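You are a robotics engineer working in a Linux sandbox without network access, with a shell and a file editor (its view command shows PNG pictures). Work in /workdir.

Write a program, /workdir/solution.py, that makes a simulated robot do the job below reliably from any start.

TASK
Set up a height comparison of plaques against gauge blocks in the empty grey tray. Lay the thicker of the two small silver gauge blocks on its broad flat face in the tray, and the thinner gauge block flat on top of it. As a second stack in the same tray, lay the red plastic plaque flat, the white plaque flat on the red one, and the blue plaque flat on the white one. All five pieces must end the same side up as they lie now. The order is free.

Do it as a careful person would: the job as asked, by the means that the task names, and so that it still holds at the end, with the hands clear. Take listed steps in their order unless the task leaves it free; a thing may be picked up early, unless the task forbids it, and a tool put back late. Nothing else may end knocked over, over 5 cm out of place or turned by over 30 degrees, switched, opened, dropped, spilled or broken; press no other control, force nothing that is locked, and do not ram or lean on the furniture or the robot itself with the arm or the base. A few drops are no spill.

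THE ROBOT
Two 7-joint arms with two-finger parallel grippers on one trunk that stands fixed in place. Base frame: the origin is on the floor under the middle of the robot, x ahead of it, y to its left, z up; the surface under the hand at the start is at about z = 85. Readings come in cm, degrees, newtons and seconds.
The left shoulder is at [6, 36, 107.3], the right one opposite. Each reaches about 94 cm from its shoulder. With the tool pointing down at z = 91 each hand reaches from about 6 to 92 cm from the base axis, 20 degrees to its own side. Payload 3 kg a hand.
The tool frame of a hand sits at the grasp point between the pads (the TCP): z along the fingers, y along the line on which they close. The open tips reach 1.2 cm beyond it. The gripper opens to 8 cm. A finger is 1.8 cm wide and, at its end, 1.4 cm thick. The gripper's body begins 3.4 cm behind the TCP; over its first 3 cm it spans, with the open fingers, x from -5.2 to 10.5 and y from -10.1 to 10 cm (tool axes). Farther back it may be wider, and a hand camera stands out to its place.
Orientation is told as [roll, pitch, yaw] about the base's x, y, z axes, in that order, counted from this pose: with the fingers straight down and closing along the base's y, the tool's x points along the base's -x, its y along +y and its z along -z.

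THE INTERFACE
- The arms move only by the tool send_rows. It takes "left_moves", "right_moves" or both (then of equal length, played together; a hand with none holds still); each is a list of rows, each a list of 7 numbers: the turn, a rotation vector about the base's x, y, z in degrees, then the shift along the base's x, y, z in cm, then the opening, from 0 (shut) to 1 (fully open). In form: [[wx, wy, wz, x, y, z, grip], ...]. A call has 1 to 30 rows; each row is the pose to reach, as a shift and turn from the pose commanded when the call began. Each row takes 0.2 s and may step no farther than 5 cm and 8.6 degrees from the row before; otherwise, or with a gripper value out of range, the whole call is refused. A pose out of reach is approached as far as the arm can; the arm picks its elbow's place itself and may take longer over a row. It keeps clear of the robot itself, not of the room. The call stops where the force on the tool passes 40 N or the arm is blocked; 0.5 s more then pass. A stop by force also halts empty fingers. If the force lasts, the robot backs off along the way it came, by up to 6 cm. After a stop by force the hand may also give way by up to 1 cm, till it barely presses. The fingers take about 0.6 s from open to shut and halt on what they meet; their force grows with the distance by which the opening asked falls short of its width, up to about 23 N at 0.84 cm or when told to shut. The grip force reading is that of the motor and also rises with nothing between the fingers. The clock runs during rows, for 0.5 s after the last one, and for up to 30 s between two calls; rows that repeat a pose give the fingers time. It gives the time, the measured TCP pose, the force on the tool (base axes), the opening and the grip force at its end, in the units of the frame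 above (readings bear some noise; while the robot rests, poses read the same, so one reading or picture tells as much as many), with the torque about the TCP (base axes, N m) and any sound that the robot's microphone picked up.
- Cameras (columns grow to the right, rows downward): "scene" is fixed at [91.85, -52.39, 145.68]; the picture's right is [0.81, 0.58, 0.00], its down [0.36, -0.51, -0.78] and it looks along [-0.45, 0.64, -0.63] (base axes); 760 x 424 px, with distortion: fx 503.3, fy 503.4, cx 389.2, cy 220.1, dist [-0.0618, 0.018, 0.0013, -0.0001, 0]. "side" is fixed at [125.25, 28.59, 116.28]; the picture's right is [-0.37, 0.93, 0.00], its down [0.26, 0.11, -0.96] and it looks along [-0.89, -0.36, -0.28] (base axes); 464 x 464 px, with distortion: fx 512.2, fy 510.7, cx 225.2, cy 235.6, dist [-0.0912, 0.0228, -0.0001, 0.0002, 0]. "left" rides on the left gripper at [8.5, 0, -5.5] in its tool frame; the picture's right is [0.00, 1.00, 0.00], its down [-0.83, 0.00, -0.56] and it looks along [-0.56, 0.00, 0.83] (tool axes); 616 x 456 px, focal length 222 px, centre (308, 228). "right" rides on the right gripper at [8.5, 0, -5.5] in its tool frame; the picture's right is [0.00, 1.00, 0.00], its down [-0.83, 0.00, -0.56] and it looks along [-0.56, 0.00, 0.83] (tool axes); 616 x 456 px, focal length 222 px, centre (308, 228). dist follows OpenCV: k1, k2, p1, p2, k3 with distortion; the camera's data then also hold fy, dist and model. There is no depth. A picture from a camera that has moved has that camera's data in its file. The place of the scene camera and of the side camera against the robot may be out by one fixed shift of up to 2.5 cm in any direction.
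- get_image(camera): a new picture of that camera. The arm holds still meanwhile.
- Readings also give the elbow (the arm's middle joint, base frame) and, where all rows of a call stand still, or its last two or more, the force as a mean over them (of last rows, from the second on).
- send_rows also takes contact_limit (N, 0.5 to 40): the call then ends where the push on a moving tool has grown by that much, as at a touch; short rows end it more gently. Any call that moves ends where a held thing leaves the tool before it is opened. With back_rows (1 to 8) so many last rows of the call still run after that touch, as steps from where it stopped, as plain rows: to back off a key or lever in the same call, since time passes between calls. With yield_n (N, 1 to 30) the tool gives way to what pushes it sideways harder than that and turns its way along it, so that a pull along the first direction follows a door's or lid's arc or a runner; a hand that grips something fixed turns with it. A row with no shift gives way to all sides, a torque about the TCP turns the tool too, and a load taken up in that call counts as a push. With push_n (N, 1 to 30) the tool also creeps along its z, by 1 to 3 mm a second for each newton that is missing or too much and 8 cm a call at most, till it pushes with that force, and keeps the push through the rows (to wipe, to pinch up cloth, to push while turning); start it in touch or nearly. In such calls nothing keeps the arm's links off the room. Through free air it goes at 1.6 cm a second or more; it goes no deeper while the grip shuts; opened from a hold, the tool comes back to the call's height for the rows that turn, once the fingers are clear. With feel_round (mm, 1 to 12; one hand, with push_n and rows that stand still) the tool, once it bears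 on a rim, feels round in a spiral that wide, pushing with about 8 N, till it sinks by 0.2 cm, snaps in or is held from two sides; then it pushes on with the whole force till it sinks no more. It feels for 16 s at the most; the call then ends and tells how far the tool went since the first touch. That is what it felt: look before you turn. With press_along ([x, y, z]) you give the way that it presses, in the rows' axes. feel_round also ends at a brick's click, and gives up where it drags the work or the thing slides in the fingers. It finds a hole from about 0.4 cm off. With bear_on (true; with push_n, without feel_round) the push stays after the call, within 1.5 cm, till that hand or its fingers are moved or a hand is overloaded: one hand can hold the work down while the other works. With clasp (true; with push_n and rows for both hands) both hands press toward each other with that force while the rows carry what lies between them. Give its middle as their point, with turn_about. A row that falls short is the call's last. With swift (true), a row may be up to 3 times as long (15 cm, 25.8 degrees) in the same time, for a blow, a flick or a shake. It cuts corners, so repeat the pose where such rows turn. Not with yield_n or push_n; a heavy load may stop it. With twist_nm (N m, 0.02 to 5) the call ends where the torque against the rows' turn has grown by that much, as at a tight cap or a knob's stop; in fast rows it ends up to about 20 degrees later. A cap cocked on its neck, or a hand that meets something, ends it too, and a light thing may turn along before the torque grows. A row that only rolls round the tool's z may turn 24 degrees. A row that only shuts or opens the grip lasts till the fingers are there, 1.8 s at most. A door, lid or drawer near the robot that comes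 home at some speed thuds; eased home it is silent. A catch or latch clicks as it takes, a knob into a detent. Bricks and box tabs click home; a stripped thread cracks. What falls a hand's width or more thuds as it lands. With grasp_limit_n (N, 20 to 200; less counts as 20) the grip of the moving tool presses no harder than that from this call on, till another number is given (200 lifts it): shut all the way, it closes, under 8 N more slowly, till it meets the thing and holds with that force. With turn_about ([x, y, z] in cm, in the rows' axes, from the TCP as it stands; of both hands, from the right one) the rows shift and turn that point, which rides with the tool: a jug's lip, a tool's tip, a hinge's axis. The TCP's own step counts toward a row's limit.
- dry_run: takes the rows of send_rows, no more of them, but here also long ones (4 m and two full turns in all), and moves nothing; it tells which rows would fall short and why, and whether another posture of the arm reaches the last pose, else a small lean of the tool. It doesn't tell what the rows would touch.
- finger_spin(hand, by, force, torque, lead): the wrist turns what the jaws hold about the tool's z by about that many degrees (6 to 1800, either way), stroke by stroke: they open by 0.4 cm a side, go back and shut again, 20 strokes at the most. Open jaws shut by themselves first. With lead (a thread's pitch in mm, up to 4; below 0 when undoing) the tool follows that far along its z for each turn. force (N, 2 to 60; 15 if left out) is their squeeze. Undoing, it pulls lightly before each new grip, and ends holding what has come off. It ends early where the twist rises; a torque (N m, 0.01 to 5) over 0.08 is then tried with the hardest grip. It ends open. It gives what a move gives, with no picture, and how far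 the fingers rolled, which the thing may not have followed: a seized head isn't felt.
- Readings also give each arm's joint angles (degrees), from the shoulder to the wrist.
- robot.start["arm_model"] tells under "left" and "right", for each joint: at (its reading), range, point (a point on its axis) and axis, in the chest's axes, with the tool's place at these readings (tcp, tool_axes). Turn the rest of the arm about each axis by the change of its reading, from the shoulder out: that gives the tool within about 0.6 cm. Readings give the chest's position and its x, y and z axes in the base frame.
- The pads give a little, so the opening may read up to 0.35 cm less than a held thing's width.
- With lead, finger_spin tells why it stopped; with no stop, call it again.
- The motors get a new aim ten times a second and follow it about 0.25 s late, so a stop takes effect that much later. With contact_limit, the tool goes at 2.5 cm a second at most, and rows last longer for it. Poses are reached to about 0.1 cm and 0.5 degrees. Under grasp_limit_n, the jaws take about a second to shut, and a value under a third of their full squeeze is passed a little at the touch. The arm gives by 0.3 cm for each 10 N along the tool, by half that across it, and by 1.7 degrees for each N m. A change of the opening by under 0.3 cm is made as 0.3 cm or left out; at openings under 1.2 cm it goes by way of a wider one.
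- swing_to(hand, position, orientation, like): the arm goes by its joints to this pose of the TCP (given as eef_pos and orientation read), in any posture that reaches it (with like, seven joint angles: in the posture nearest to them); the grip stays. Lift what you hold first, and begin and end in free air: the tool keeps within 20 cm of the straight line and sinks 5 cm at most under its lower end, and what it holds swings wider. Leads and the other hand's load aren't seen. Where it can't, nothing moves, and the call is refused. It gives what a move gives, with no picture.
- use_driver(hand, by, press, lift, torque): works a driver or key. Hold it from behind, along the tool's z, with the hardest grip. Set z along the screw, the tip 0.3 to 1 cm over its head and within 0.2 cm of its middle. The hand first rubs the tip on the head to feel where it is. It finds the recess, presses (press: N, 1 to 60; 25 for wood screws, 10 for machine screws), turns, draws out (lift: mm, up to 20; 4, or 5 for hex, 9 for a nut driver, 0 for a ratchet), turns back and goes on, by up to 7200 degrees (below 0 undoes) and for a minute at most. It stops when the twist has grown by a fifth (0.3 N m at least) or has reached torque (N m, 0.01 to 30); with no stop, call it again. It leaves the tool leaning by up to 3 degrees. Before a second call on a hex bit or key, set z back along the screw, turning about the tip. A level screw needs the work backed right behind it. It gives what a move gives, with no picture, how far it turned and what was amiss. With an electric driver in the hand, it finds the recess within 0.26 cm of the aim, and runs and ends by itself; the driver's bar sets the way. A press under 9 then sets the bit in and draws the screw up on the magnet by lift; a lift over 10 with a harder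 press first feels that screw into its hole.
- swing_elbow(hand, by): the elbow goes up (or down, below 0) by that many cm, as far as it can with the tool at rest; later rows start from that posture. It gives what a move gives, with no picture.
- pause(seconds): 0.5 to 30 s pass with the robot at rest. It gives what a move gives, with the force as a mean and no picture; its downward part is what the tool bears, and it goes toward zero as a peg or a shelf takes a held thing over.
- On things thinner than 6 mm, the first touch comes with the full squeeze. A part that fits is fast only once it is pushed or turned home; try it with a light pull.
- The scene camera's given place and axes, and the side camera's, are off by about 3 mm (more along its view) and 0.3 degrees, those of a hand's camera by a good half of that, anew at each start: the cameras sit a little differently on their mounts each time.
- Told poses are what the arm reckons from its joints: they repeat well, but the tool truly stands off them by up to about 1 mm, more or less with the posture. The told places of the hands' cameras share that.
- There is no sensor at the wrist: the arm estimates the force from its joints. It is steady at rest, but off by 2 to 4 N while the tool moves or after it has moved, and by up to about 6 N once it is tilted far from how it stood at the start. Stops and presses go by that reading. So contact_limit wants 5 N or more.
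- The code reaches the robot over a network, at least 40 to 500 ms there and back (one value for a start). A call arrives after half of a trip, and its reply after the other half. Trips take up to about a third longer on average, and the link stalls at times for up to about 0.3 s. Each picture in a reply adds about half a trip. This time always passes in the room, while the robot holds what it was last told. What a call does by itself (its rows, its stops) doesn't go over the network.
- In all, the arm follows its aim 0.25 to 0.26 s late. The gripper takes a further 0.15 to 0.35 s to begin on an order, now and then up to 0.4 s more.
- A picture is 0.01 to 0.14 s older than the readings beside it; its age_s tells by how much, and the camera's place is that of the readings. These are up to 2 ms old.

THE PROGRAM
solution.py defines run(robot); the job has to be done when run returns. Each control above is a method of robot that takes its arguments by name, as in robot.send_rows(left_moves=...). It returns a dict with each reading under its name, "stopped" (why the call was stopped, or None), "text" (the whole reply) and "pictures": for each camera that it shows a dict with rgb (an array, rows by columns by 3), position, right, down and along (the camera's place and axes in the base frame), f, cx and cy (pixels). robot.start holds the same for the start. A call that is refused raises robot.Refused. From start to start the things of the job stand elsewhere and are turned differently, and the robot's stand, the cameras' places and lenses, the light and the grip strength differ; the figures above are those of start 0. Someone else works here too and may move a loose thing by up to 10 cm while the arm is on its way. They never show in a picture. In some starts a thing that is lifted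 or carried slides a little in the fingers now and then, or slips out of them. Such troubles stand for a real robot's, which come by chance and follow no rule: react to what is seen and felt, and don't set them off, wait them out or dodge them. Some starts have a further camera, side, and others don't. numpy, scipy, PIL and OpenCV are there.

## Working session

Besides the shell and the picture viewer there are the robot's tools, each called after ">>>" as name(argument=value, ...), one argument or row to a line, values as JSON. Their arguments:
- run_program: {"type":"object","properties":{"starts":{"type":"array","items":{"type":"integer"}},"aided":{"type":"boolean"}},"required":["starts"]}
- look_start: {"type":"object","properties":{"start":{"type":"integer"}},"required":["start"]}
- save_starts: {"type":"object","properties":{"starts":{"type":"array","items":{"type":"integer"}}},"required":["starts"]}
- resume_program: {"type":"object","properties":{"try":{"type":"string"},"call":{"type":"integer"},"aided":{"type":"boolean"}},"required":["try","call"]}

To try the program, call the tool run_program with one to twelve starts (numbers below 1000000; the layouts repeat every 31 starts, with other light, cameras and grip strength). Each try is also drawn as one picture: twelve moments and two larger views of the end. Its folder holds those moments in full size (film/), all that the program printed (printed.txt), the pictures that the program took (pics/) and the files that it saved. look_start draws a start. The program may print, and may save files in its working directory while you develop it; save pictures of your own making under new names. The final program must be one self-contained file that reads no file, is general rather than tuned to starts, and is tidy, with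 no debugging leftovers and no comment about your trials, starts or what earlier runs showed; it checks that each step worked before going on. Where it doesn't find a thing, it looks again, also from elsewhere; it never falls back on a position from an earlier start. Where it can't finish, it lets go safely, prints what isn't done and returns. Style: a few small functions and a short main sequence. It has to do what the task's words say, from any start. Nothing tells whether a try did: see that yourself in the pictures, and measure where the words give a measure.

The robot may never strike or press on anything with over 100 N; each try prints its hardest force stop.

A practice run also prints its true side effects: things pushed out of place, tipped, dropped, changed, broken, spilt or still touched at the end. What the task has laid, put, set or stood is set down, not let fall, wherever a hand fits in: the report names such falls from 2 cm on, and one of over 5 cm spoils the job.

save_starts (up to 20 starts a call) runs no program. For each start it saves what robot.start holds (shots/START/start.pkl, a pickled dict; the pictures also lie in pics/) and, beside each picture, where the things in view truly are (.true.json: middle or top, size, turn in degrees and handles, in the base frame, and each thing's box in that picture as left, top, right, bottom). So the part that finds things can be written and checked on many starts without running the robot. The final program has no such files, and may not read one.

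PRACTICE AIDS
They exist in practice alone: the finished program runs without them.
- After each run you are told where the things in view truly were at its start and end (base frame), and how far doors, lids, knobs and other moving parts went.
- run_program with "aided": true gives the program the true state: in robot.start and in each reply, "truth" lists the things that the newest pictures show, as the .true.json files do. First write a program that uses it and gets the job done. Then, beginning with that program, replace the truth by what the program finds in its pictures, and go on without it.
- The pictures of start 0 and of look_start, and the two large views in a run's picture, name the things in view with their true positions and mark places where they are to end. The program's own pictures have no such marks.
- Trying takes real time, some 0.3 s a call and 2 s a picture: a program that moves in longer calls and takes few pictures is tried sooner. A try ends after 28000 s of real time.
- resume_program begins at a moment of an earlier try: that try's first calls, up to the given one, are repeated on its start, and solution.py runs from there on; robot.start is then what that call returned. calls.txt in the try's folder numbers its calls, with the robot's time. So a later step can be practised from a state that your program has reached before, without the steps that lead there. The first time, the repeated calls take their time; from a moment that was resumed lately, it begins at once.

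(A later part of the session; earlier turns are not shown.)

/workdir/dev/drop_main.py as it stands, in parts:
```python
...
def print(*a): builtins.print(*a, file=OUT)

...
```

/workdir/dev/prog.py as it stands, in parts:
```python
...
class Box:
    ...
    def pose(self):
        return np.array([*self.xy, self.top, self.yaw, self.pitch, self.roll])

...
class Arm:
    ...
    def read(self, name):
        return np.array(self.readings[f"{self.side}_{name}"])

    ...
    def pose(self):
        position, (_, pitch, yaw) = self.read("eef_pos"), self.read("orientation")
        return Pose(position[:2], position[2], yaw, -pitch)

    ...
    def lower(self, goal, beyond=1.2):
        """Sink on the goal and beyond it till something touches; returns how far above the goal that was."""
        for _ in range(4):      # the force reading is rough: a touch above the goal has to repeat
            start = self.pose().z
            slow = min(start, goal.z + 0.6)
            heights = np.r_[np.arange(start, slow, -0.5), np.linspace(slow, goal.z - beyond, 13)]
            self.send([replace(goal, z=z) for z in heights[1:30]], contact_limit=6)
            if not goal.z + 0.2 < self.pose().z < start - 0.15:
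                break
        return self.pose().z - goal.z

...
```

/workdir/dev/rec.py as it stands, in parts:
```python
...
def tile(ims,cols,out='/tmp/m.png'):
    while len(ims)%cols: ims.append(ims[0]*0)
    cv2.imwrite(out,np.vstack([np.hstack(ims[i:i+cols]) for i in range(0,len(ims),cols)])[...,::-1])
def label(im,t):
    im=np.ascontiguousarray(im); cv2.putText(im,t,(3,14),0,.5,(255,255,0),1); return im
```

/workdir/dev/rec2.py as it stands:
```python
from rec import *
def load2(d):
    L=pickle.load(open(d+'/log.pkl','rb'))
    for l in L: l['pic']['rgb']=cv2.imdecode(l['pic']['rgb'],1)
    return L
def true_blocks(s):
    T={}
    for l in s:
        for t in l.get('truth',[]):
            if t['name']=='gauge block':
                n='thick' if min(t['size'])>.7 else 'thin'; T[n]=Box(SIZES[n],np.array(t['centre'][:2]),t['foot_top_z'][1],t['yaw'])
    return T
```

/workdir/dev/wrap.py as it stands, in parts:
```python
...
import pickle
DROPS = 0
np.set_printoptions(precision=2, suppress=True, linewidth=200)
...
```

```bash
cd /workdir/dev && python3 - <<'EOF'
s=open('prog.py').read()
s=s.replace('''            if not goal.z + 0.2 < self.pose().z < start - 0.15:
''','''            if not ("force" in str(self.readings["stopped"]) and goal.z + 0.2 < self.pose().z < start - 0.15):
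''')
open('prog.py','w').write(s)
EOF
cat > brief.sh <<'EOF'
#!/bin/bash
for d in "$@"; do echo "== $d"; python3 - "$d" <<'PY'
import sys,re
out=[]
for l in open(sys.argv[1]+'/log.txt'):
    l=l.rstrip()
    m=re.match(r'\s*([\d.]+)\s+(tray|red|white|blue|thick|thin) \[(.*?)\] (covered|s[\d.]+) (IN)? ?(\[e([\d.]+).*\])?',l)
    if m:
        p=list(map(float,m[3].split())); s=1 if m[4]=='covered' else float(m[4][1:]); e=float(m[7] or 0)
        if s<.45 or e>.5 or abs(p[4])+abs(p[5])>9: out.append('\n      ! %s %s %s %s %s'%(m[2],[round(x,1) for x in p],m[4],m[5] or '',m[6]))
        continue
    l=re.sub(r'\s+',' ',l)
    if 'SURVEY' in l:
        if not l.endswith('8 missing'): out.append('\n'+l)
    elif 'PLAN' in l:
        m=re.search(r"PLAN (\w+) (\d+) \('(\w+)', Grip\(turn=(\d+), ahead=(.*?), lean=(\d+)\).*'(\w*)'",l)
        out.append('\n%s %s f%s %s t%s a%.1f l%s %s:'%(l.split()[0],m[1],m[2],m[3],m[4],float(m[5]),m[6],m[7]) if m else '\n'+l)
    elif 'lower' in l: out.append(' low '+l.split()[2])
    elif 'shut' in l: out.append(' w'+l.split()[2])
    elif 'near' in l: out.append(' near %s/%s'%(l.split()[2],l.split()[4]))
    elif 'True' in l: pass
    elif 'FAILED' in l: out.append(' '+l.split()[1].upper()+'-FAILED')
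    elif 'left the tool' in l: out.append(' SLIP')
    else: out.append(' <'+' '.join(l.split()[1:])[:130]+'>')
print(''.join(out).strip())
PY
done
EOF
chmod +x brief.sh; ./brief.sh ../runs/009_start28; (cat prog.py; sed 's/^DROPS = 0/DROPS = 3/' wrap.py) > ../solution.py
```

```text
== ../runs/009_start28
! tray [76.3, -15.2, 87.2, 92.1, 0.0, 0.0] s0.57  [e0.73 a-0 z0.0 t]
29.5 red f0 right t0 a0.0 l0 : near s0.40/0.19 low -0.08 w4.39 low -0.08
      ! tray [76.5, -15.2, 87.2, 91.5, 0.0, 0.0] s0.59  [e0.56 a1 z0.0 t]
85.8 white f0 left t180 a1.1 l0 RELAY: near s0.75/0.07 low -0.04 w4.39 low 0.23
      ! tray [76.5, -15.2, 87.2, 91.3, 0.0, 0.0] s0.59  [e0.54 a1 z0.0 t]
144.8 white f0 right t0 a0.0 l0 : near s0.64/0.24 low -0.09 w4.39 low -0.09
      ! tray [76.4, -15.2, 87.2, 91.5, 0.0, 0.0] s0.60  [e0.58 a0 z0.0 t]
205.6 blue f0 right t0 a-1.1 l0 : near s0.54/0.26 low -0.12 w4.39 low -0.11
      ! tray [76.4, -15.4, 87.2, 91.8, 0.0, 0.0] s0.57  [e0.62 a0 z0.0 t]
264.9 thick f0 right t180 a0.0 l0 : near s0.74/0.47 low -0.11 w1.93 low -0.13
      ! tray [76.4, -15.3, 87.2, 91.5, 0.0, 0.0] s0.61  [e0.61 a0 z0.0 t]
323.6 thin f0 right t0 a0.0 l0 : near s0.72/0.20 low 0.00 w1.89 low 0.00
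```

>>> run_program(
  starts=[29,2,7,14,19,20],
  aided=true,
)

```text
start 29: the program ran to its end; ended at 564 s after 281 calls; force stops 0; side effects: none; picture: runs/012_start29/film.png
truly, at the start (base frame, cm): gauge block middle [50.6, 13.4, 85.5], turned -142.0 degrees; tested sample tray top [76.2, 3.0, 85.4], turned 80.0 degrees; gauge block middle [47.3, -0.4, 85.2], turned 152.0 degrees; test plaque middle [51.7, -13.3, 85.2], turned 154.0 degrees; test plaque middle [72.7, 20.8, 85.2], turned 70.0 degrees; test plaque middle [55.1, 26.4, 85.2], turned -138.0 degrees; white door switch plunger middle [65.5, -17.9, 88.7], slid to -0.0 (shut 0.0, open 0.8); second white door switch plunger middle [72.2, -18.0, 88.7], slid to -0.0 (shut 0.0, open 0.8); door switch middle [65.5, -17.9, 86.7], turned -95.0 degrees; grey door switch plunger middle [65.6, -23.6, 88.7], slid to -0.0 (shut 0.0, open 0.8); door switch middle [72.2, -18.0, 86.7], turned -88.0 degrees; second grey door switch plunger middle [71.9, -23.8, 88.7], slid to -0.0 (shut 0.0, open 0.8); door switch middle [65.6, -23.6, 86.7], turned -85.0 degrees; door switch middle [71.9, -23.8, 86.7], turned -98.0 degrees; sample tray middle [68.5, -24.0, 86.1], turned -90.0 degrees; black door switch plunger middle [64.9, -30.2, 88.7], slid to -0.0 (shut 0.0, open 0.8)
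truly, at the end (base frame, cm): gauge block middle [73.5, 9.7, 85.9], turned -100.0 degrees; tested sample tray top [76.2, 3.0, 85.4], turned 80.0 degrees; gauge block middle [73.6, 9.8, 86.6], turned 80.0 degrees; test plaque middle [73.3, 1.2, 85.6], turned 80.0 degrees; test plaque middle [73.3, 1.2, 86.1], turned -100.0 degrees; test plaque middle [73.5, 1.1, 86.6], turned -100.0 degrees; life tester preset dial middle [43.9, -66.2, 108.5], turned to 0.0 degrees (shut 0.0, open 120.0); black door switch plunger middle [64.9, -30.3, 88.7], slid to -0.0 (shut 0.0, open 0.8); door switch middle [64.9, -30.3, 86.7], turned -91.0 degrees; thickness gauge zero button middle [70.1, 48.4, 97.6], slid to -0.0 (shut 0.0, open 0.3); grey door switch plunger middle [65.6, -23.7, 88.7], slid to -0.0 (shut 0.0, open 0.8); door switch middle [65.6, -23.7, 86.7], turned -85.0 degrees; thickness gauge spindle middle [72.0, 50.0, 100.7], slid to -0.0 (shut 0.0, open 3.5); abrader power switch middle [48.2, 67.6, 91.1], turned to -7.0 degrees (shut -7.0, open 7.0); life tester ram middle [49.1, -72.0, 101.2], slid to -0.0 (shut 0.0, open 6.0); white door switch plunger middle [65.6, -17.9, 88.7], slid to -0.0 (shut 0.0, open 0.8)
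truly, parts that move: white door switch plunger slides from 0 (shut) to 8 (open) mm: -0 at the start, -0 to -0 on the way, -0 at the end; second white door switch plunger slides from 0 (shut) to 8 (open) mm: -0 at the start, -0 to -0 on the way, -0 at the end; grey door switch plunger slides from 0 (shut) to 8 (open) mm: -0 at the start, -0 to -0 on the way, -0 at the end; second grey door switch plunger slides from 0 (shut) to 8 (open) mm: -0 at the start, -0 to -0 on the way, -0 at the end; black door switch plunger slides from 0 (shut) to 8 (open) mm: -0 at the start, -0 to -0 on the way, -0 at the end; thickness gauge on button slides from 0 (shut) to 3 (open) mm: -0 at the start, -0 to -0 on the way, -0 at the end; abrader power switch turns from -7 (shut) to 7 (open) degrees: -7 at the start, -7 to -7 on the way, -7 at the end; thickness gauge spindle slides from 0 (shut) to 35 (open) mm: -0 at the start, -0 to -0 on the way, -0 at the end
Both stacks are in place.

start 2: the program ran to its end; ended at 585 s after 289 calls; force stops 0; side effects: none; picture: runs/012_start2/film.png
truly, at the start (base frame, cm): gauge block middle [58.0, 7.4, 85.5], turned 162.0 degrees; tested sample tray top [81.2, 1.0, 85.4], turned -88.0 degrees; gauge block middle [51.6, 3.1, 85.2], turned -15.0 degrees; test plaque middle [60.3, -6.0, 85.2], turned 55.0 degrees; test plaque middle [77.3, 28.0, 85.2], turned -138.0 degrees; test plaque middle [65.3, 19.3, 85.2], turned -30.0 degrees; thickness gauge spindle middle [77.0, 50.0, 100.7], slid to -0.0 (shut 0.0, open 3.5); white door switch plunger middle [78.2, -17.9, 88.7], slid to -0.0 (shut 0.0, open 0.8); grey door switch plunger middle [78.3, -23.6, 88.7], slid to -0.0 (shut 0.0, open 0.8); black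 door switch plunger middle [77.6, -30.2, 88.7], slid to -0.0 (shut 0.0, open 0.8); door switch middle [78.2, -17.9, 86.7], turned -95.0 degrees; door switch middle [78.3, -23.6, 86.7], turned -85.0 degrees; door switch middle [77.6, -30.2, 86.7], turned -91.0 degrees; second grey door switch plunger middle [84.6, -23.8, 88.7], slid to -0.0 (shut 0.0, open 0.8); second white door switch plunger middle [84.9, -18.0, 88.7], slid to -0.0 (shut 0.0, open 0.8); sample tray middle [81.2, -24.0, 86.1], turned -90.0 degrees
truly, at the end (base frame, cm): gauge block middle [77.6, -5.5, 85.9], turned -88.0 degrees; tested sample tray top [81.2, 1.0, 85.4], turned -88.0 degrees; gauge block middle [77.7, -5.6, 86.6], turned 92.0 degrees; test plaque middle [77.5, 3.0, 85.6], turned -80.0 degrees; test plaque middle [77.2, 3.2, 86.1], turned -80.0 degrees; test plaque middle [77.2, 3.2, 86.6], turned 100.0 degrees; life tester preset dial middle [48.9, -66.2, 108.5], turned to 0.0 degrees (shut 0.0, open 120.0); abrader power switch middle [53.2, 67.6, 91.1], turned to -7.0 degrees (shut -7.0, open 7.0); life tester ram middle [54.1, -72.0, 101.2], slid to -0.0 (shut 0.0, open 6.0)
truly, parts that move: thickness gauge spindle slides from 0 (shut) to 35 (open) mm: -0 at the start, -0 to -0 on the way, -0 at the end; white door switch plunger slides from 0 (shut) to 8 (open) mm: -0 at the start, -0 to -0 on the way, -0 at the end; grey door switch plunger slides from 0 (shut) to 8 (open) mm: -0 at the start, -0 to -0 on the way, -0 at the end; black door switch plunger slides from 0 (shut) to 8 (open) mm: -0 at the start, -0 to -0 on the way, -0 at the end; second grey door switch plunger slides from 0 (shut) to 8 (open) mm: -0 at the start, -0 to -0 on the way, -0 at the end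; second white door switch plunger slides from 0 (shut) to 8 (open) mm: -0 at the start, -0 to -0 on the way, -0 at the end; life tester preset dial turns from 0 (shut) to 120 (open) degrees: 0 at the start, 0 to 0 on the way, 0 at the end; abrader power switch turns from -7 (shut) to 7 (open) degrees: -7 at the start, -7 to -7 on the way, -7 at the end
Both stacks are in place.

start 7: the program ran to its end; ended at 811 s after 438 calls; force stops 0; side effects: none; picture: runs/012_start7/film.png
truly, at the start (base frame, cm): gauge block middle [44.4, 9.4, 85.5], turned -109.0 degrees; tested sample tray top [72.7, -3.2, 85.4], turned -100.0 degrees; gauge block middle [46.9, -8.9, 85.2], turned 63.0 degrees; test plaque middle [45.6, -21.2, 85.2], turned 115.0 degrees; test plaque middle [71.6, 14.9, 85.2], turned -45.0 degrees; test plaque middle [62.0, 18.1, 85.2], turned -156.0 degrees; thickness gauge zero button middle [70.1, 43.4, 97.6], slid to -0.0 (shut 0.0, open 0.3); thickness gauge spindle middle [72.0, 45.0, 100.7], slid to -0.0 (shut 0.0, open 3.5); white door switch plunger middle [65.6, -22.9, 88.7], slid to -0.0 (shut 0.0, open 0.8); thickness gauge on button middle [70.1, 46.6, 97.6], slid to -0.0 (shut 0.0, open 0.3); door switch middle [65.6, -22.9, 86.7], turned -95.0 degrees; grey door switch plunger middle [65.7, -28.6, 88.7], slid to -0.0 (shut 0.0, open 0.8); second white door switch plunger middle [72.3, -23.0, 88.7], slid to -0.0 (shut 0.0, open 0.8); door switch middle [65.7, -28.6, 86.7], turned -85.0 degrees; second grey door switch plunger middle [72.0, -28.8, 88.7], slid to -0.0 (shut 0.0, open 0.8); door switch middle [72.3, -23.0, 86.7], turned -88.0 degrees
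truly, at the end (base frame, cm): gauge block middle [67.9, -8.8, 85.9], turned -100.0 degrees; tested sample tray top [72.7, -3.2, 85.4], turned -100.0 degrees; gauge block middle [68.0, -8.7, 86.6], turned 79.0 degrees; test plaque middle [70.8, -0.5, 85.6], turned 79.0 degrees; test plaque middle [71.0, -0.5, 86.1], turned -99.0 degrees; test plaque middle [71.1, -0.4, 86.6], turned -99.0 degrees; black door switch plunger middle [65.0, -35.2, 88.7], slid to -0.0 (shut 0.0, open 0.8); life tester preset dial middle [43.9, -71.2, 108.5], turned to 0.0 degrees (shut 0.0, open 120.0); thickness gauge zero button middle [70.1, 43.4, 97.6], slid to -0.0 (shut 0.0, open 0.3); grey door switch plunger middle [65.7, -28.6, 88.7], slid to -0.0 (shut 0.0, open 0.8); door switch middle [65.0, -35.2, 86.7], turned -91.0 degrees; thickness gauge on button middle [70.1, 46.6, 97.6], slid to -0.0 (shut 0.0, open 0.3); thickness gauge spindle middle [72.0, 45.0, 100.7], slid to -0.0 (shut 0.0, open 3.5); door switch middle [65.7, -28.6, 86.7], turned -85.0 degrees; white door switch plunger middle [65.6, -22.9, 88.7], slid to -0.0 (shut 0.0, open 0.8); door switch middle [65.6, -22.9, 86.7], turned -95.0 degrees
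truly, parts that move: thickness gauge zero button slides from 0 (shut) to 3 (open) mm: -0 at the start, -0 to -0 on the way, -0 at the end; thickness gauge spindle slides from 0 (shut) to 35 (open) mm: -0 at the start, -0 to -0 on the way, -0 at the end; white door switch plunger slides from 0 (shut) to 8 (open) mm: -0 at the start, -0 to -0 on the way, -0 at the end; thickness gauge on button slides from 0 (shut) to 3 (open) mm: -0 at the start, -0 to -0 on the way, -0 at the end; grey door switch plunger slides from 0 (shut) to 8 (open) mm: -0 at the start, -0 to -0 on the way, -0 at the end; second white door switch plunger slides from 0 (shut) to 8 (open) mm: -0 at the start, -0 to -0 on the way, -0 at the end; second grey door switch plunger slides from 0 (shut) to 8 (open) mm: -0 at the start, -0 to -0 on the way, -0 at the end; black door switch plunger slides from 0 (shut) to 8 (open) mm: -0 at the start, -0 to -0 on the way, -0 at the end
Both stacks are in place.

start 14: the program ran to its end; ended at 415 s after 215 calls; force stops 0; side effects: none; picture: runs/012_start14/film.png
truly, at the start (base frame, cm): gauge block middle [47.5, 3.3, 85.5], turned 60.0 degrees; tested sample tray top [68.0, -10.0, 85.4], turned -71.0 degrees; gauge block middle [50.4, -7.5, 85.2], turned -70.0 degrees; test plaque middle [44.0, -19.2, 85.2], turned -169.0 degrees; test plaque middle [71.3, 7.1, 85.2], turned 2.0 degrees; test plaque middle [62.9, 18.1, 85.2], turned 9.0 degrees; thickness gauge zero button middle [70.1, 43.4, 97.6], slid to -0.0 (shut 0.0, open 0.3); thickness gauge spindle middle [72.0, 45.0, 100.7], slid to -0.0 (shut 0.0, open 3.5); thickness gauge on button middle [70.1, 46.6, 97.6], slid to -0.0 (shut 0.0, open 0.3); white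 door switch plunger middle [69.0, -29.4, 88.7], slid to -0.0 (shut 0.0, open 0.8); door switch middle [69.0, -29.4, 86.7], turned -95.0 degrees; grey door switch plunger middle [69.1, -35.1, 88.7], slid to -0.0 (shut 0.0, open 0.8); door switch middle [69.1, -35.1, 86.7], turned -85.0 degrees; black door switch plunger middle [68.4, -41.7, 88.7], slid to -0.0 (shut 0.0, open 0.8); sample tray middle [68.0, -10.0, 86.1], turned -71.0 degrees; second white door switch plunger middle [75.7, -29.5, 88.7], slid to -0.0 (shut 0.0, open 0.8)
truly, at the end (base frame, cm): gauge block middle [65.5, -14.1, 85.9], turned 109.0 degrees; tested sample tray top [68.0, -10.0, 85.4], turned -71.0 degrees; gauge block middle [65.4, -14.2, 86.6], turned -73.0 degrees; test plaque middle [64.9, -5.4, 85.6], turned -160.0 degrees; test plaque middle [64.8, -5.4, 86.1], turned 19.0 degrees; test plaque middle [64.7, -5.4, 86.6], turned 20.0 degrees; abrader power switch middle [48.2, 62.6, 91.1], turned to -7.0 degrees (shut -7.0, open 7.0); life tester preset dial middle [43.9, -71.2, 108.5], turned to 0.0 degrees (shut 0.0, open 120.0); thickness gauge zero button middle [70.1, 43.4, 97.6], slid to -0.0 (shut 0.0, open 0.3); thickness gauge on button middle [70.1, 46.6, 97.6], slid to -0.0 (shut 0.0, open 0.3); thickness gauge spindle middle [72.0, 45.0, 100.7], slid to -0.0 (shut 0.0, open 3.5); abrader rubs dial middle [46.5, 67.3, 90.9], turned to -0.0 degrees (shut 0.0, open 70.0); black door switch plunger middle [68.4, -41.7, 88.7], slid to -0.0 (shut 0.0, open 0.8); grey door switch plunger middle [69.1, -35.1, 88.7], slid to -0.0 (shut 0.0, open 0.8); white door switch plunger middle [69.0, -29.4, 88.7], slid to -0.0 (shut 0.0, open 0.8); door switch middle [68.4, -41.7, 86.7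], turned -91.0 degrees
truly, parts that move: thickness gauge zero button slides from 0 (shut) to 3 (open) mm: -0 at the start, -0 to -0 on the way, -0 at the end; thickness gauge spindle slides from 0 (shut) to 35 (open) mm: -0 at the start, -0 to -0 on the way, -0 at the end; thickness gauge on button slides from 0 (shut) to 3 (open) mm: -0 at the start, -0 to -0 on the way, -0 at the end; white door switch plunger slides from 0 (shut) to 8 (open) mm: -0 at the start, -0 to -0 on the way, -0 at the end; grey door switch plunger slides from 0 (shut) to 8 (open) mm: -0 at the start, -0 to -0 on the way, -0 at the end; black door switch plunger slides from 0 (shut) to 8 (open) mm: -0 at the start, -0 to -0 on the way, -0 at the end; second white door switch plunger slides from 0 (shut) to 8 (open) mm: -0 at the start, -0 to -0 on the way, -0 at the end; abrader power switch turns from -7 (shut) to 7 (open) degrees: -7 at the start, -7 to -7 on the way, -7 at the end
Both stacks are in place.

start 19: the program ran to its end; ended at 511 s after 255 calls; force stops 0; side effects: none; picture: runs/012_start19/film.png
truly, at the start (base frame, cm): gauge block middle [52.2, -3.5, 85.5], turned -166.0 degrees; tested sample tray top [76.2, -9.0, 85.4], turned -88.0 degrees; gauge block middle [52.9, -7.6, 85.2], turned 180.0 degrees; test plaque middle [50.8, -17.0, 85.2], turned -4.0 degrees; test plaque middle [72.6, 7.9, 85.2], turned -177.0 degrees; test plaque middle [64.6, 17.7, 85.2], turned 78.0 degrees; thickness gauge spindle middle [72.0, 40.0, 100.7], slid to -0.0 (shut 0.0, open 3.5); white door switch plunger middle [73.2, -27.9, 88.7], slid to -0.0 (shut 0.0, open 0.8); thickness gauge middle [75.0, 40.0, 93.7], turned -90.0 degrees; door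 switch middle [73.2, -27.9, 86.7], turned -95.0 degrees; grey door switch plunger middle [73.3, -33.6, 88.7], slid to -0.0 (shut 0.0, open 0.8); door switch middle [73.3, -33.6, 86.7], turned -85.0 degrees; second white door switch plunger middle [79.9, -28.0, 88.7], slid to -0.0 (shut 0.0, open 0.8); sample tray middle [76.2, -9.0, 86.1], turned -88.0 degrees; black door switch plunger middle [72.6, -40.2, 88.7], slid to -0.0 (shut 0.0, open 0.8); door switch middle [79.9, -28.0, 86.7], turned -88.0 degrees
truly, at the end (base frame, cm): gauge block middle [75.9, -12.7, 85.9], turned 2.0 degrees; tested sample tray top [76.2, -9.1, 85.4], turned -88.0 degrees; gauge block middle [76.1, -12.6, 86.6], turned -179.0 degrees; test plaque middle [73.1, -4.7, 85.6], turned 92.0 degrees; test plaque middle [73.0, -4.6, 86.1], turned 92.0 degrees; test plaque middle [73.2, -4.6, 86.6], turned -88.0 degrees; thickness gauge on button middle [70.1, 41.6, 97.6], slid to -0.0 (shut 0.0, open 0.3); thickness gauge spindle middle [72.0, 40.0, 100.7], slid to -0.0 (shut 0.0, open 3.5); black door switch plunger middle [72.6, -40.2, 88.7], slid to -0.0 (shut 0.0, open 0.8); grey door switch plunger middle [73.3, -33.6, 88.7], slid to -0.0 (shut 0.0, open 0.8); white door switch plunger middle [73.2, -27.9, 88.7], slid to -0.0 (shut 0.0, open 0.8); thickness gauge middle [75.0, 40.0, 93.7], turned -90.0 degrees; door switch middle [72.6, -40.2, 86.7], turned -91.0 degrees; door switch middle [73.3, -33.6, 86.7], turned -85.0 degrees
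truly, parts that move: thickness gauge spindle slides from 0 (shut) to 35 (open) mm: -0 at the start, -0 to -0 on the way, -0 at the end; white door switch plunger slides from 0 (shut) to 8 (open) mm: -0 at the start, -0 to -0 on the way, -0 at the end; grey door switch plunger slides from 0 (shut) to 8 (open) mm: -0 at the start, -0 to -0 on the way, -0 at the end; second white door switch plunger slides from 0 (shut) to 8 (open) mm: -0 at the start, -0 to -0 on the way, -0 at the end; black door switch plunger slides from 0 (shut) to 8 (open) mm: -0 at the start, -0 to -0 on the way, -0 at the end; second grey door switch plunger slides from 0 (shut) to 8 (open) mm: -0 at the start, -0 to -0 on the way, -0 at the end; abrader supply reel turns from 0 (shut) to 360 (open) degrees: 0 at the start, 0 to 0 on the way, 0 at the end; thickness gauge zero button slides from 0 (shut) to 3 (open) mm: -0 at the start, -0 to -0 on the way, -0 at the end
Both stacks are in place.

start 20: the program ran to its end; ended at 1821 s after 915 calls; force stops 0; side effects: none; picture: runs/012_start20/film.png
truly, at the start (base frame, cm): gauge block middle [68.9, 8.7, 85.5], turned 98.0 degrees; tested sample tray top [83.4, -1.3, 85.4], turned 101.0 degrees; gauge block middle [56.3, 0.3, 85.2], turned 103.0 degrees; test plaque middle [54.6, -19.9, 85.2], turned -28.0 degrees; test plaque middle [83.2, 16.4, 85.2], turned 99.0 degrees; test plaque middle [76.1, 16.2, 85.2], turned -85.0 degrees; white door switch plunger middle [79.0, -20.9, 88.7], slid to -0.0 (shut 0.0, open 0.8); thickness gauge zero button middle [80.1, 48.4, 97.6], slid to -0.0 (shut 0.0, open 0.3); grey door switch plunger middle [79.1, -26.6, 88.7], slid to -0.0 (shut 0.0, open 0.8); door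 switch middle [79.0, -20.9, 86.7], turned -95.0 degrees; lamp module middle [89.0, 30.0, 86.1], turned -90.0 degrees; door switch middle [79.1, -26.6, 86.7], turned -85.0 degrees; thickness gauge spindle middle [82.0, 50.0, 100.7], slid to -0.0 (shut 0.0, open 3.5); black door switch plunger middle [78.4, -33.2, 88.7], slid to -0.0 (shut 0.0, open 0.8); sample tray middle [83.4, -1.3, 86.1], turned 101.0 degrees; thickness gauge on button middle [80.1, 51.6, 97.6], slid to -0.0 (shut 0.0, open 0.3)
truly, at the end (base frame, cm): gauge block middle [68.9, 8.7, 85.5], turned 98.0 degrees; tested sample tray top [83.6, -2.3, 85.4], turned 101.0 degrees; gauge block middle [56.3, 0.3, 85.2], turned 103.0 degrees; test plaque middle [81.6, 3.2, 85.6], turned 12.0 degrees; test plaque middle [79.2, 4.5, 86.1], turned 175.0 degrees; test plaque middle [76.1, 16.2, 85.2], turned -85.0 degrees; life tester preset dial middle [53.9, -66.2, 108.5], turned to 0.0 degrees (shut 0.0, open 120.0); abrader power switch middle [58.2, 67.6, 91.1], turned to -7.0 degrees (shut -7.0, open 7.0); life tester ram middle [59.1, -72.0, 101.2], slid to -0.0 (shut 0.0, open 6.0)
truly, parts that move: white door switch plunger slides from 0 (shut) to 8 (open) mm: -0 at the start, -0 to -0 on the way, -0 at the end; thickness gauge zero button slides from 0 (shut) to 3 (open) mm: -0 at the start, -0 to -0 on the way, -0 at the end; grey door switch plunger slides from 0 (shut) to 8 (open) mm: -0 at the start, -0 to -0 on the way, -0 at the end; thickness gauge spindle slides from 0 (shut) to 35 (open) mm: -0 at the start, -0 to -0 on the way, -0 at the end; black door switch plunger slides from 0 (shut) to 8 (open) mm: -0 at the start, -0 to -0 on the way, -0 at the end; thickness gauge on button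 slides from 0 (shut) to 3 (open) mm: -0 at the start, -0 to -0 on the way, -0 at the end; second white door switch plunger slides from 0 (shut) to 8 (open) mm: -0 at the start, -0 to -0 on the way, -0 at the end; second grey door switch plunger slides from 0 (shut) to 8 (open) mm: -0 at the start, -0 to -0 on the way, -0 at the end
Not seen in place: white, blue, thick, thin
```

```bash
cd /workdir/dev; ./brief.sh ../runs/012_start20 | cut -c1-200 | head -70
```

```text
== ../runs/012_start20
33.6 red f0 left t180 a0.0 l0 RELAY: near s0.73/0.21 low -0.03 w4.39 <DELIBERATE DROP [54.14 5.43]> w0.0 LAY-FAILED
98.1 red f1 left t180 a-1.1 l0 RELAY: near s0.73/0.09 low -0.01 w4.39 low 0.02
165.6 red f0 left t180 a2.0 l7 : near s0.71/0.20 low -0.02 w4.39 low 0.01
239.0 white f0 left t180 a1.1 l7 : near s0.74/0.22 low -0.01 w4.39 <DELIBERATE DROP [80.88 7.95]> w0.0 LAY-FAILED
      ! white [82.1, 6.9, 87.5, 169.1, -5.0, -13.0] s0.86  [e0.04 a-0 z87.9 t14]
308.1 white f1 left t180 a1.1 l7 RELAY: near s0.50/0.07 low 0.04 w1.73 PICK-FAILED
      ! white [82.2, 6.1, 87.5, 173.4, -4.4, -14.3] s0.86  [e0.05 a-0 z88.0 t15]
369.6 white f2 left t180 a-2.0 l14 RELAY: near s0.39/0.08 low 0.19 w0.0 PICK-FAILED
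430.6 white f3 left t180 a-2.0 l14 RELAY: near s0.65/0.12 low 0.08 w4.37 <DELIBERATE DROP [80.7 4.59]> w0.0 LAY-FAILED
      ! white [78.9, 4.3, 87.4, 175.1, -6.0, -8.6] s0.81  [e0.03 a-0 z87.7 t10]
497.6 white f4 left t180 a1.1 l0 RELAY: near s0.67/0.07 low 0.31 PICK-FAILED
555.1 white f5 left t0 a2.0 l7 : near s0.65/0.45 low 1.26 PICK-FAILED
613.2 white f6 left t180 a2.0 l0 RELAY: near s0.71/0.27 low 1.28 PICK-FAILED
668.4 white f7 left t180 a2.0 l14 : near s0.63/0.49 low 1.27 PICK-FAILED
725.3 white f8 left t180 a2.0 l0 RELAY: near s0.71/0.30 low 1.28 PICK-FAILED
780.5 white f9 left t180 a2.0 l7 : near s0.64/0.46 low 1.26 PICK-FAILED
838.9 white f10 left t180 a2.0 l0 RELAY: near s0.71/0.42 low 1.28 PICK-FAILED
897.9 white f11 left t180 a2.0 l7 : near s0.66/0.41 low 1.30 PICK-FAILED
955.4 white f12 left t180 a2.0 l14 : near s0.63/0.51 low 1.29 PICK-FAILED
1013.2 white f13 left t180 a2.0 l0 RELAY: near s0.71/0.27 low 1.27 PICK-FAILED
1071.7 white f14 right t180 a2.0 l7 RELAY: near s0.67/0.44 low 1.35 PICK-FAILED
1128.3 white f15 right t180 a2.0 l7 RELAY: near s0.67/0.49 low 1.35 PICK-FAILED
1187.3 white f16 left t180 a2.0 l0 RELAY: near s0.70/0.23 low 1.27 PICK-FAILED
1243.0 white f17 left t180 a2.0 l14 : near s0.63/0.48 low 1.28 PICK-FAILED
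1297.1 white f18 left t180 a2.0 l0 RELAY: near s0.71/0.35 low 1.28 PICK-FAILED
1351.8 white f19 right t180 a2.0 l14 : near s0.64/0.47 low 1.35 PICK-FAILED
1409.7 white f20 left t180 a1.1 l14 : near s0.62/0.51 low 1.28 PICK-FAILED
1466.7 white f21 right t180 a2.0 l14 : near s0.65/0.42 low 1.36 PICK-FAILED
1524.2 white f22 left t180 a2.0 l7 : near s0.66/0.36 low 1.27 PICK-FAILED
1583.1 white f23 left t180 a2.0 l7 : near s0.65/0.40 low 1.27 PICK-FAILED
1641.7 white f24 left t180 a2.0 l7 : near s0.67/0.35 low 1.25 PICK-FAILED
1702.5 white f25 left t180 a2.0 l7 : near s0.66/0.28 low 1.27 PICK-FAILED
1762.0 white f26 left t180 a2.0 l0 RELAY: near s0.70/0.36 low 1.28 PICK-FAILED
```

```bash
cd /workdir/dev && ./brief.sh ../runs/012_start{29,2,7,14,19} | cut -c1-180
```

```text
== ../runs/012_start29
32.5 red f0 left t180 a0.0 l0 : near s0.73/0.04 low -0.09 w4.38 <DELIBERATE DROP [64.62 -5.88]> w0.0 LAY-FAILED
99.8 red f1 left t270 a0.0 l0 : near s0.54/0.00 low -0.12 w6.88 low -0.06
172.6 white f0 left t0 a0.0 l0 : near s0.74/0.16 low -0.12 w4.4 low 0.16
244.2 blue f0 left t0 a0.0 l0 : near s0.73/0.05 low -0.09 w4.38 <DELIBERATE DROP [67.06 9.69]> w0.0 LAY-FAILED
309.6 blue f1 right t270 a0.7 l0 : near s0.65/0.15 low -0.04 w6.88 low -0.05
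381.3 thick f0 left t0 a0.0 l0 : PICK-FAILED
429.2 thick f1 left t0 a0.5 l0 : near s0.74/0.17 low -0.08 w1.94 low -0.12
497.9 thin f0 left t180 a0.0 l0 : near s0.72/0.09 low -0.09 w1.88 low 0.11
== ../runs/012_start2
33.4 red f0 left t0 a1.1 l0 : near s0.73/0.12 low 0.09 w4.38 <DELIBERATE DROP [75. 3.75]> w0.0 LAY-FAILED
100.9 white f1 left t270 a-0.7 l0 : near s0.74/0.04 low 0.09 w6.86 <DELIBERATE DROP [77.89 12.33]> w0.0 LAY-FAILED
      ! white [77.5, 13.9, 86.8, 86.8, 22.2, -3.6] s0.85  [e0.14 a0 z88.2 t22]
169.2 white f2 left t180 a1.1 l0 RELAY: near s0.73/0.07 low -0.35 w4.4 low 0.90
242.2 white f0 left t270 a0.7 l0 : near s0.65/0.21 low 0.06 w6.86 <DELIBERATE DROP [75.76 2.71]> w0.0 LAY-FAILED
310.9 white f1 left t270 a0.7 l0 : near s0.55/0.23 low 0.12 w6.86 low 0.07
377.2 blue f0 left t90 a0.7 l0 : near s0.74/0.04 low 0.07 w6.86 low 0.07
449.0 thick f0 right t180 a0.0 l0 : near s0.73/0.11 low -0.05 w1.91 low -0.04
514.8 thin f0 right t180 a0.0 l0 : near s0.74/0.03 low -0.03 w1.87 low -0.03
== ../runs/012_start7
29.4 red f0 left t180 a0.0 l0 : near s0.73/0.21 low -0.03 w4.41 low -0.06
95.4 white f0 left t180 a0.0 l0 : near s0.74/0.16 low -0.03 w4.41 low -0.05
156.1 blue f0 left t0 a0.0 l0 : PICK-FAILED
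201.9 blue f1 right t0 a1.1 l0 : near s0.67/0.24 low -0.05 w4.41 <DELIBERATE DROP [67.58 2.28]> w0.0 LAY-FAILED
      ! blue [68.2, 3.1, 87.2, 68.9, 2.0, 12.0] s0.72  [e0.15 a0 z87.9 t11]
262.4 blue f2 left t270 a-0.7 l0 RELAY: near s0.66/0.15 low 0.46 PICK-FAILED
      ! blue [68.2, 3.1, 87.2, 69.2, 1.9, 11.8] s0.76  [e0.08 a-0 z87.9 t11]
318.2 blue f3 right t270 a-0.7 l0 RELAY: near s0.66/0.14 low -0.34 w6.94 <DELIBERATE DROP [68.61 2.79]> w0.0 LAY-FAILED
379.0 blue f4 left t270 a0.7 l0 RELAY: near s0.43/0.31 low -0.38 w6.9 <DELIBERATE DROP [65.93 2.91]> w0.0 LAY-FAILED
      ! blue [67.1, 2.2, 87.0, 79.0, 0.9, 34.2] s0.66  [e0.14 a0 z88.3 t34]
442.1 blue f5 right t270 a-0.7 l0 RELAY: near s0.68/0.07 low -0.35 w6.9 low 0.73
504.6 blue f0 left t180 a0.0 l0 : near s0.73/0.09 low -0.03 w4.41 low -0.05
570.5 thick f0 left t0 a0.0 l0 : near s0.72/0.18 low -0.04 w1.95 SLIP w0.0 LAY-FAILED
627.4 thick f1 right t180 a-0.5 l0 : near s0.72/0.16 low -0.06 w1.95 SLIP w0.0 LAY-FAILED
680.1 thick f2 right t180 a0.0 l0 : near s0.72/0.09 low -0.05 w1.95 low -0.03
743.8 thin f0 left t180 a0.0 l0 : near s0.72/0.07 low -0.03 w1.91 low -0.02
== ../runs/012_start14
31.5 red f0 left t0 a0.0 l0 : near s0.17/0.77 PICK-FAILED
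81.8 red f1 left t0 a0.0 l0 : near s0.42/0.43 low -0.03 w4.39 low -0.05
153.0 white f0 left t0 a2.0 l0 : near s0.56/0.36 low -0.03 w4.39 low 0.05
218.7 blue f0 left t0 a0.0 l0 : near s0.35/0.10 low -0.04 w4.38 low -0.05
283.0 thick f0 right t0 a0.0 l0 : near s0.72/0.21 low -0.03 w1.92 low -0.04
349.6 thin f0 right t0 a0.0 l0 : near s0.73/0.27 low -0.01 w1.88 low 0.01
== ../runs/012_start19
33.9 red f0 right t180 a0.0 l0 : near s0.60/0.34 low -0.07 w4.38 <DELIBERATE DROP [73.08 -4.61]> w0.0 LAY-FAILED
97.8 white f1 left t0 a0.0 l0 : near s0.49/0.13 low 0.02 w4.38 <DELIBERATE DROP [73.01 -4. ]> w0.0 LAY-FAILED
165.7 white f2 right t180 a0.0 l0 : near s0.68/0.27 low 0.03 w4.38 low 0.04
237.5 blue f0 left t0 a1.1 l0 : near s0.71/0.28 low -0.01 w4.38 low -0.01
309.3 thick f0 right t90 a0.0 l0 : near s0.72/0.22 low -0.06 w3.42 low -0.07
381.6 thin f0 right t0 a0.0 l0 : near s0.71/0.20 low -0.04 w1.86 <DELIBERATE DROP [ 71.27 -11.66]> w0.0 LAY-FAILED
445.1 thin f1 right t0 a0.5 l0 : near s0.67/0.37 low -0.09 w1.86 low -0.07
```

```bash
cd /workdir/dev && grep -A3 "PLAN thick 0" ../runs/012_start29/log.txt | head -4 | cut -c1-200; grep -A3 "PLAN blue 0" ../runs/012_start7/log.txt | head -4| cut -c1-200; awk '$1>497 && $1<615' ../runs/012_start20/log.txt | grep -vE " (thin|thick|blue) " | cut -c1-170; awk '$2>381 && $2<402' ../runs/012_start29/calls.txt; python3 - <<'EOF'
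import sys; sys.path.insert(0,'/workdir/dev')
from rec2 import *
L=load2('/workdir/runs/012_start20'); N=[l for l in L if l['tag']=='near']
tile([label(l['pic']['rgb'][20:380,90:530].copy(),str(i)) for i,l in enumerate(N) if i in (4,5,6,7,8,9)],3)
EOF
```

```text
 381.3 PLAN thick 0 ('left', Grip(turn=0, ahead=0.0, lean=0), array([73.49,  9.74, 86.4 , 80.34,  0.  ,  0.  ]), '')
 397.6   pick FAILED
 429.2 SURVEY 7 8 missing 
 429.2     tray [76.07  2.95 87.2  80.35  0.    0.  ] s0.71  [e0.14 a-0 z0.0 t]
 156.1 PLAN blue 0 ('left', Grip(turn=0, ahead=0.0, lean=0), array([ 70.95,  -0.34,  86.9 , 259.65,   0.  ,   0.  ]), '')
 172.8   pick FAILED
 201.9 SURVEY 4 8 missing 
 201.9     tray [72.72 -3.22 87.2  79.69  0.    0.  ] s0.75  [e0.03 a0 z0.0 t]
 497.6 SURVEY 8 8 missing 
 497.6     tray [ 83.54  -2.66  87.2  101.     0.     0.  ] s0.69  [e0.35 a0 z0.0 t]
 497.6     white [ 78.87   4.29  87.36 175.13  -6.03  -8.62] s0.81  [e0.03 a-0 z87.7 t10]
 497.6     red [81.14  3.09 86.07 15.17  0.    0.  ] covered IN [e0.18 a-3 z85.9 t0]
 497.6 PLAN white 4 ('left', Grip(turn=180, ahead=1.05, lean=0), array([54. , 10. , 85.5, 90. ,  0. ,  0. ]), 'RELAY')
 516.2   near s0.67 shift 0.07 [e0.11 a-0 z87.7 t10]
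 522.0   lower 0.31 (0.4,) [0.3 1.7 2.4] [0.04 0.04] stopped in row 7 (left hand): the force 
 522.0   pick FAILED
 555.1 SURVEY 9 8 missing 
 555.1     tray [ 83.57  -2.62  87.2  100.79   0.     0.  ] s0.68  [e0.28 a0 z0.0 t]
 555.1     white [79.03  4.4  86.67 -3.9   2.4   0.11] s0.82  [e0.16 a-1 z86.4 t0]
 555.1     red [81.14  3.09 86.07 15.17  0.    0.  ] covered IN [e0.18 a-3 z85.9 t0]
 555.1 PLAN white 5 ('left', Grip(turn=0, ahead=1.9600000000000002, lean=7), array([81.14,  3.09, 86.4 , 15.17,  0.  ,  0.  ]), '')
 574.0   near s0.65 shift 0.45 [e0.57 a-2 z86.4 t0]
 577.6   lower 1.26 (-0.1,) [ 0.   0.1 -0.2] [ 0.05 -0.02] stopped in row 2 (left hand): the force 
 577.6   pick FAILED
 613.2 SURVEY 10 8 missing 
 613.2     tray [ 83.58  -2.63  87.2  100.75   0.     0.  ] s0.71  [e0.29 a0 z0.0 t]
 613.2     white [ 79.04   4.4   86.67 175.92  -2.29   0.57] s0.83  [e0.10 a-1 z86.4 t0]
 613.2     red [81.14  3.09 86.07 15.17  0.    0.  ] covered IN [e0.18 a-3 z85.9 t0]
 613.2 PLAN white 6 ('left', Grip(turn=180, ahead=1.9600000000000002, lean=0), array([54. , 10. , 85.5, 90. ,  0. ,  0. ]), 'RELAY')
188 381.3 s send_rows
189 382.6 s swing_elbow
190 391.6 s send_rows
191 397.6 s send_rows
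192 397.8 s get_image
193 399.3 s send_rows
194 401.2 s send_rows
```

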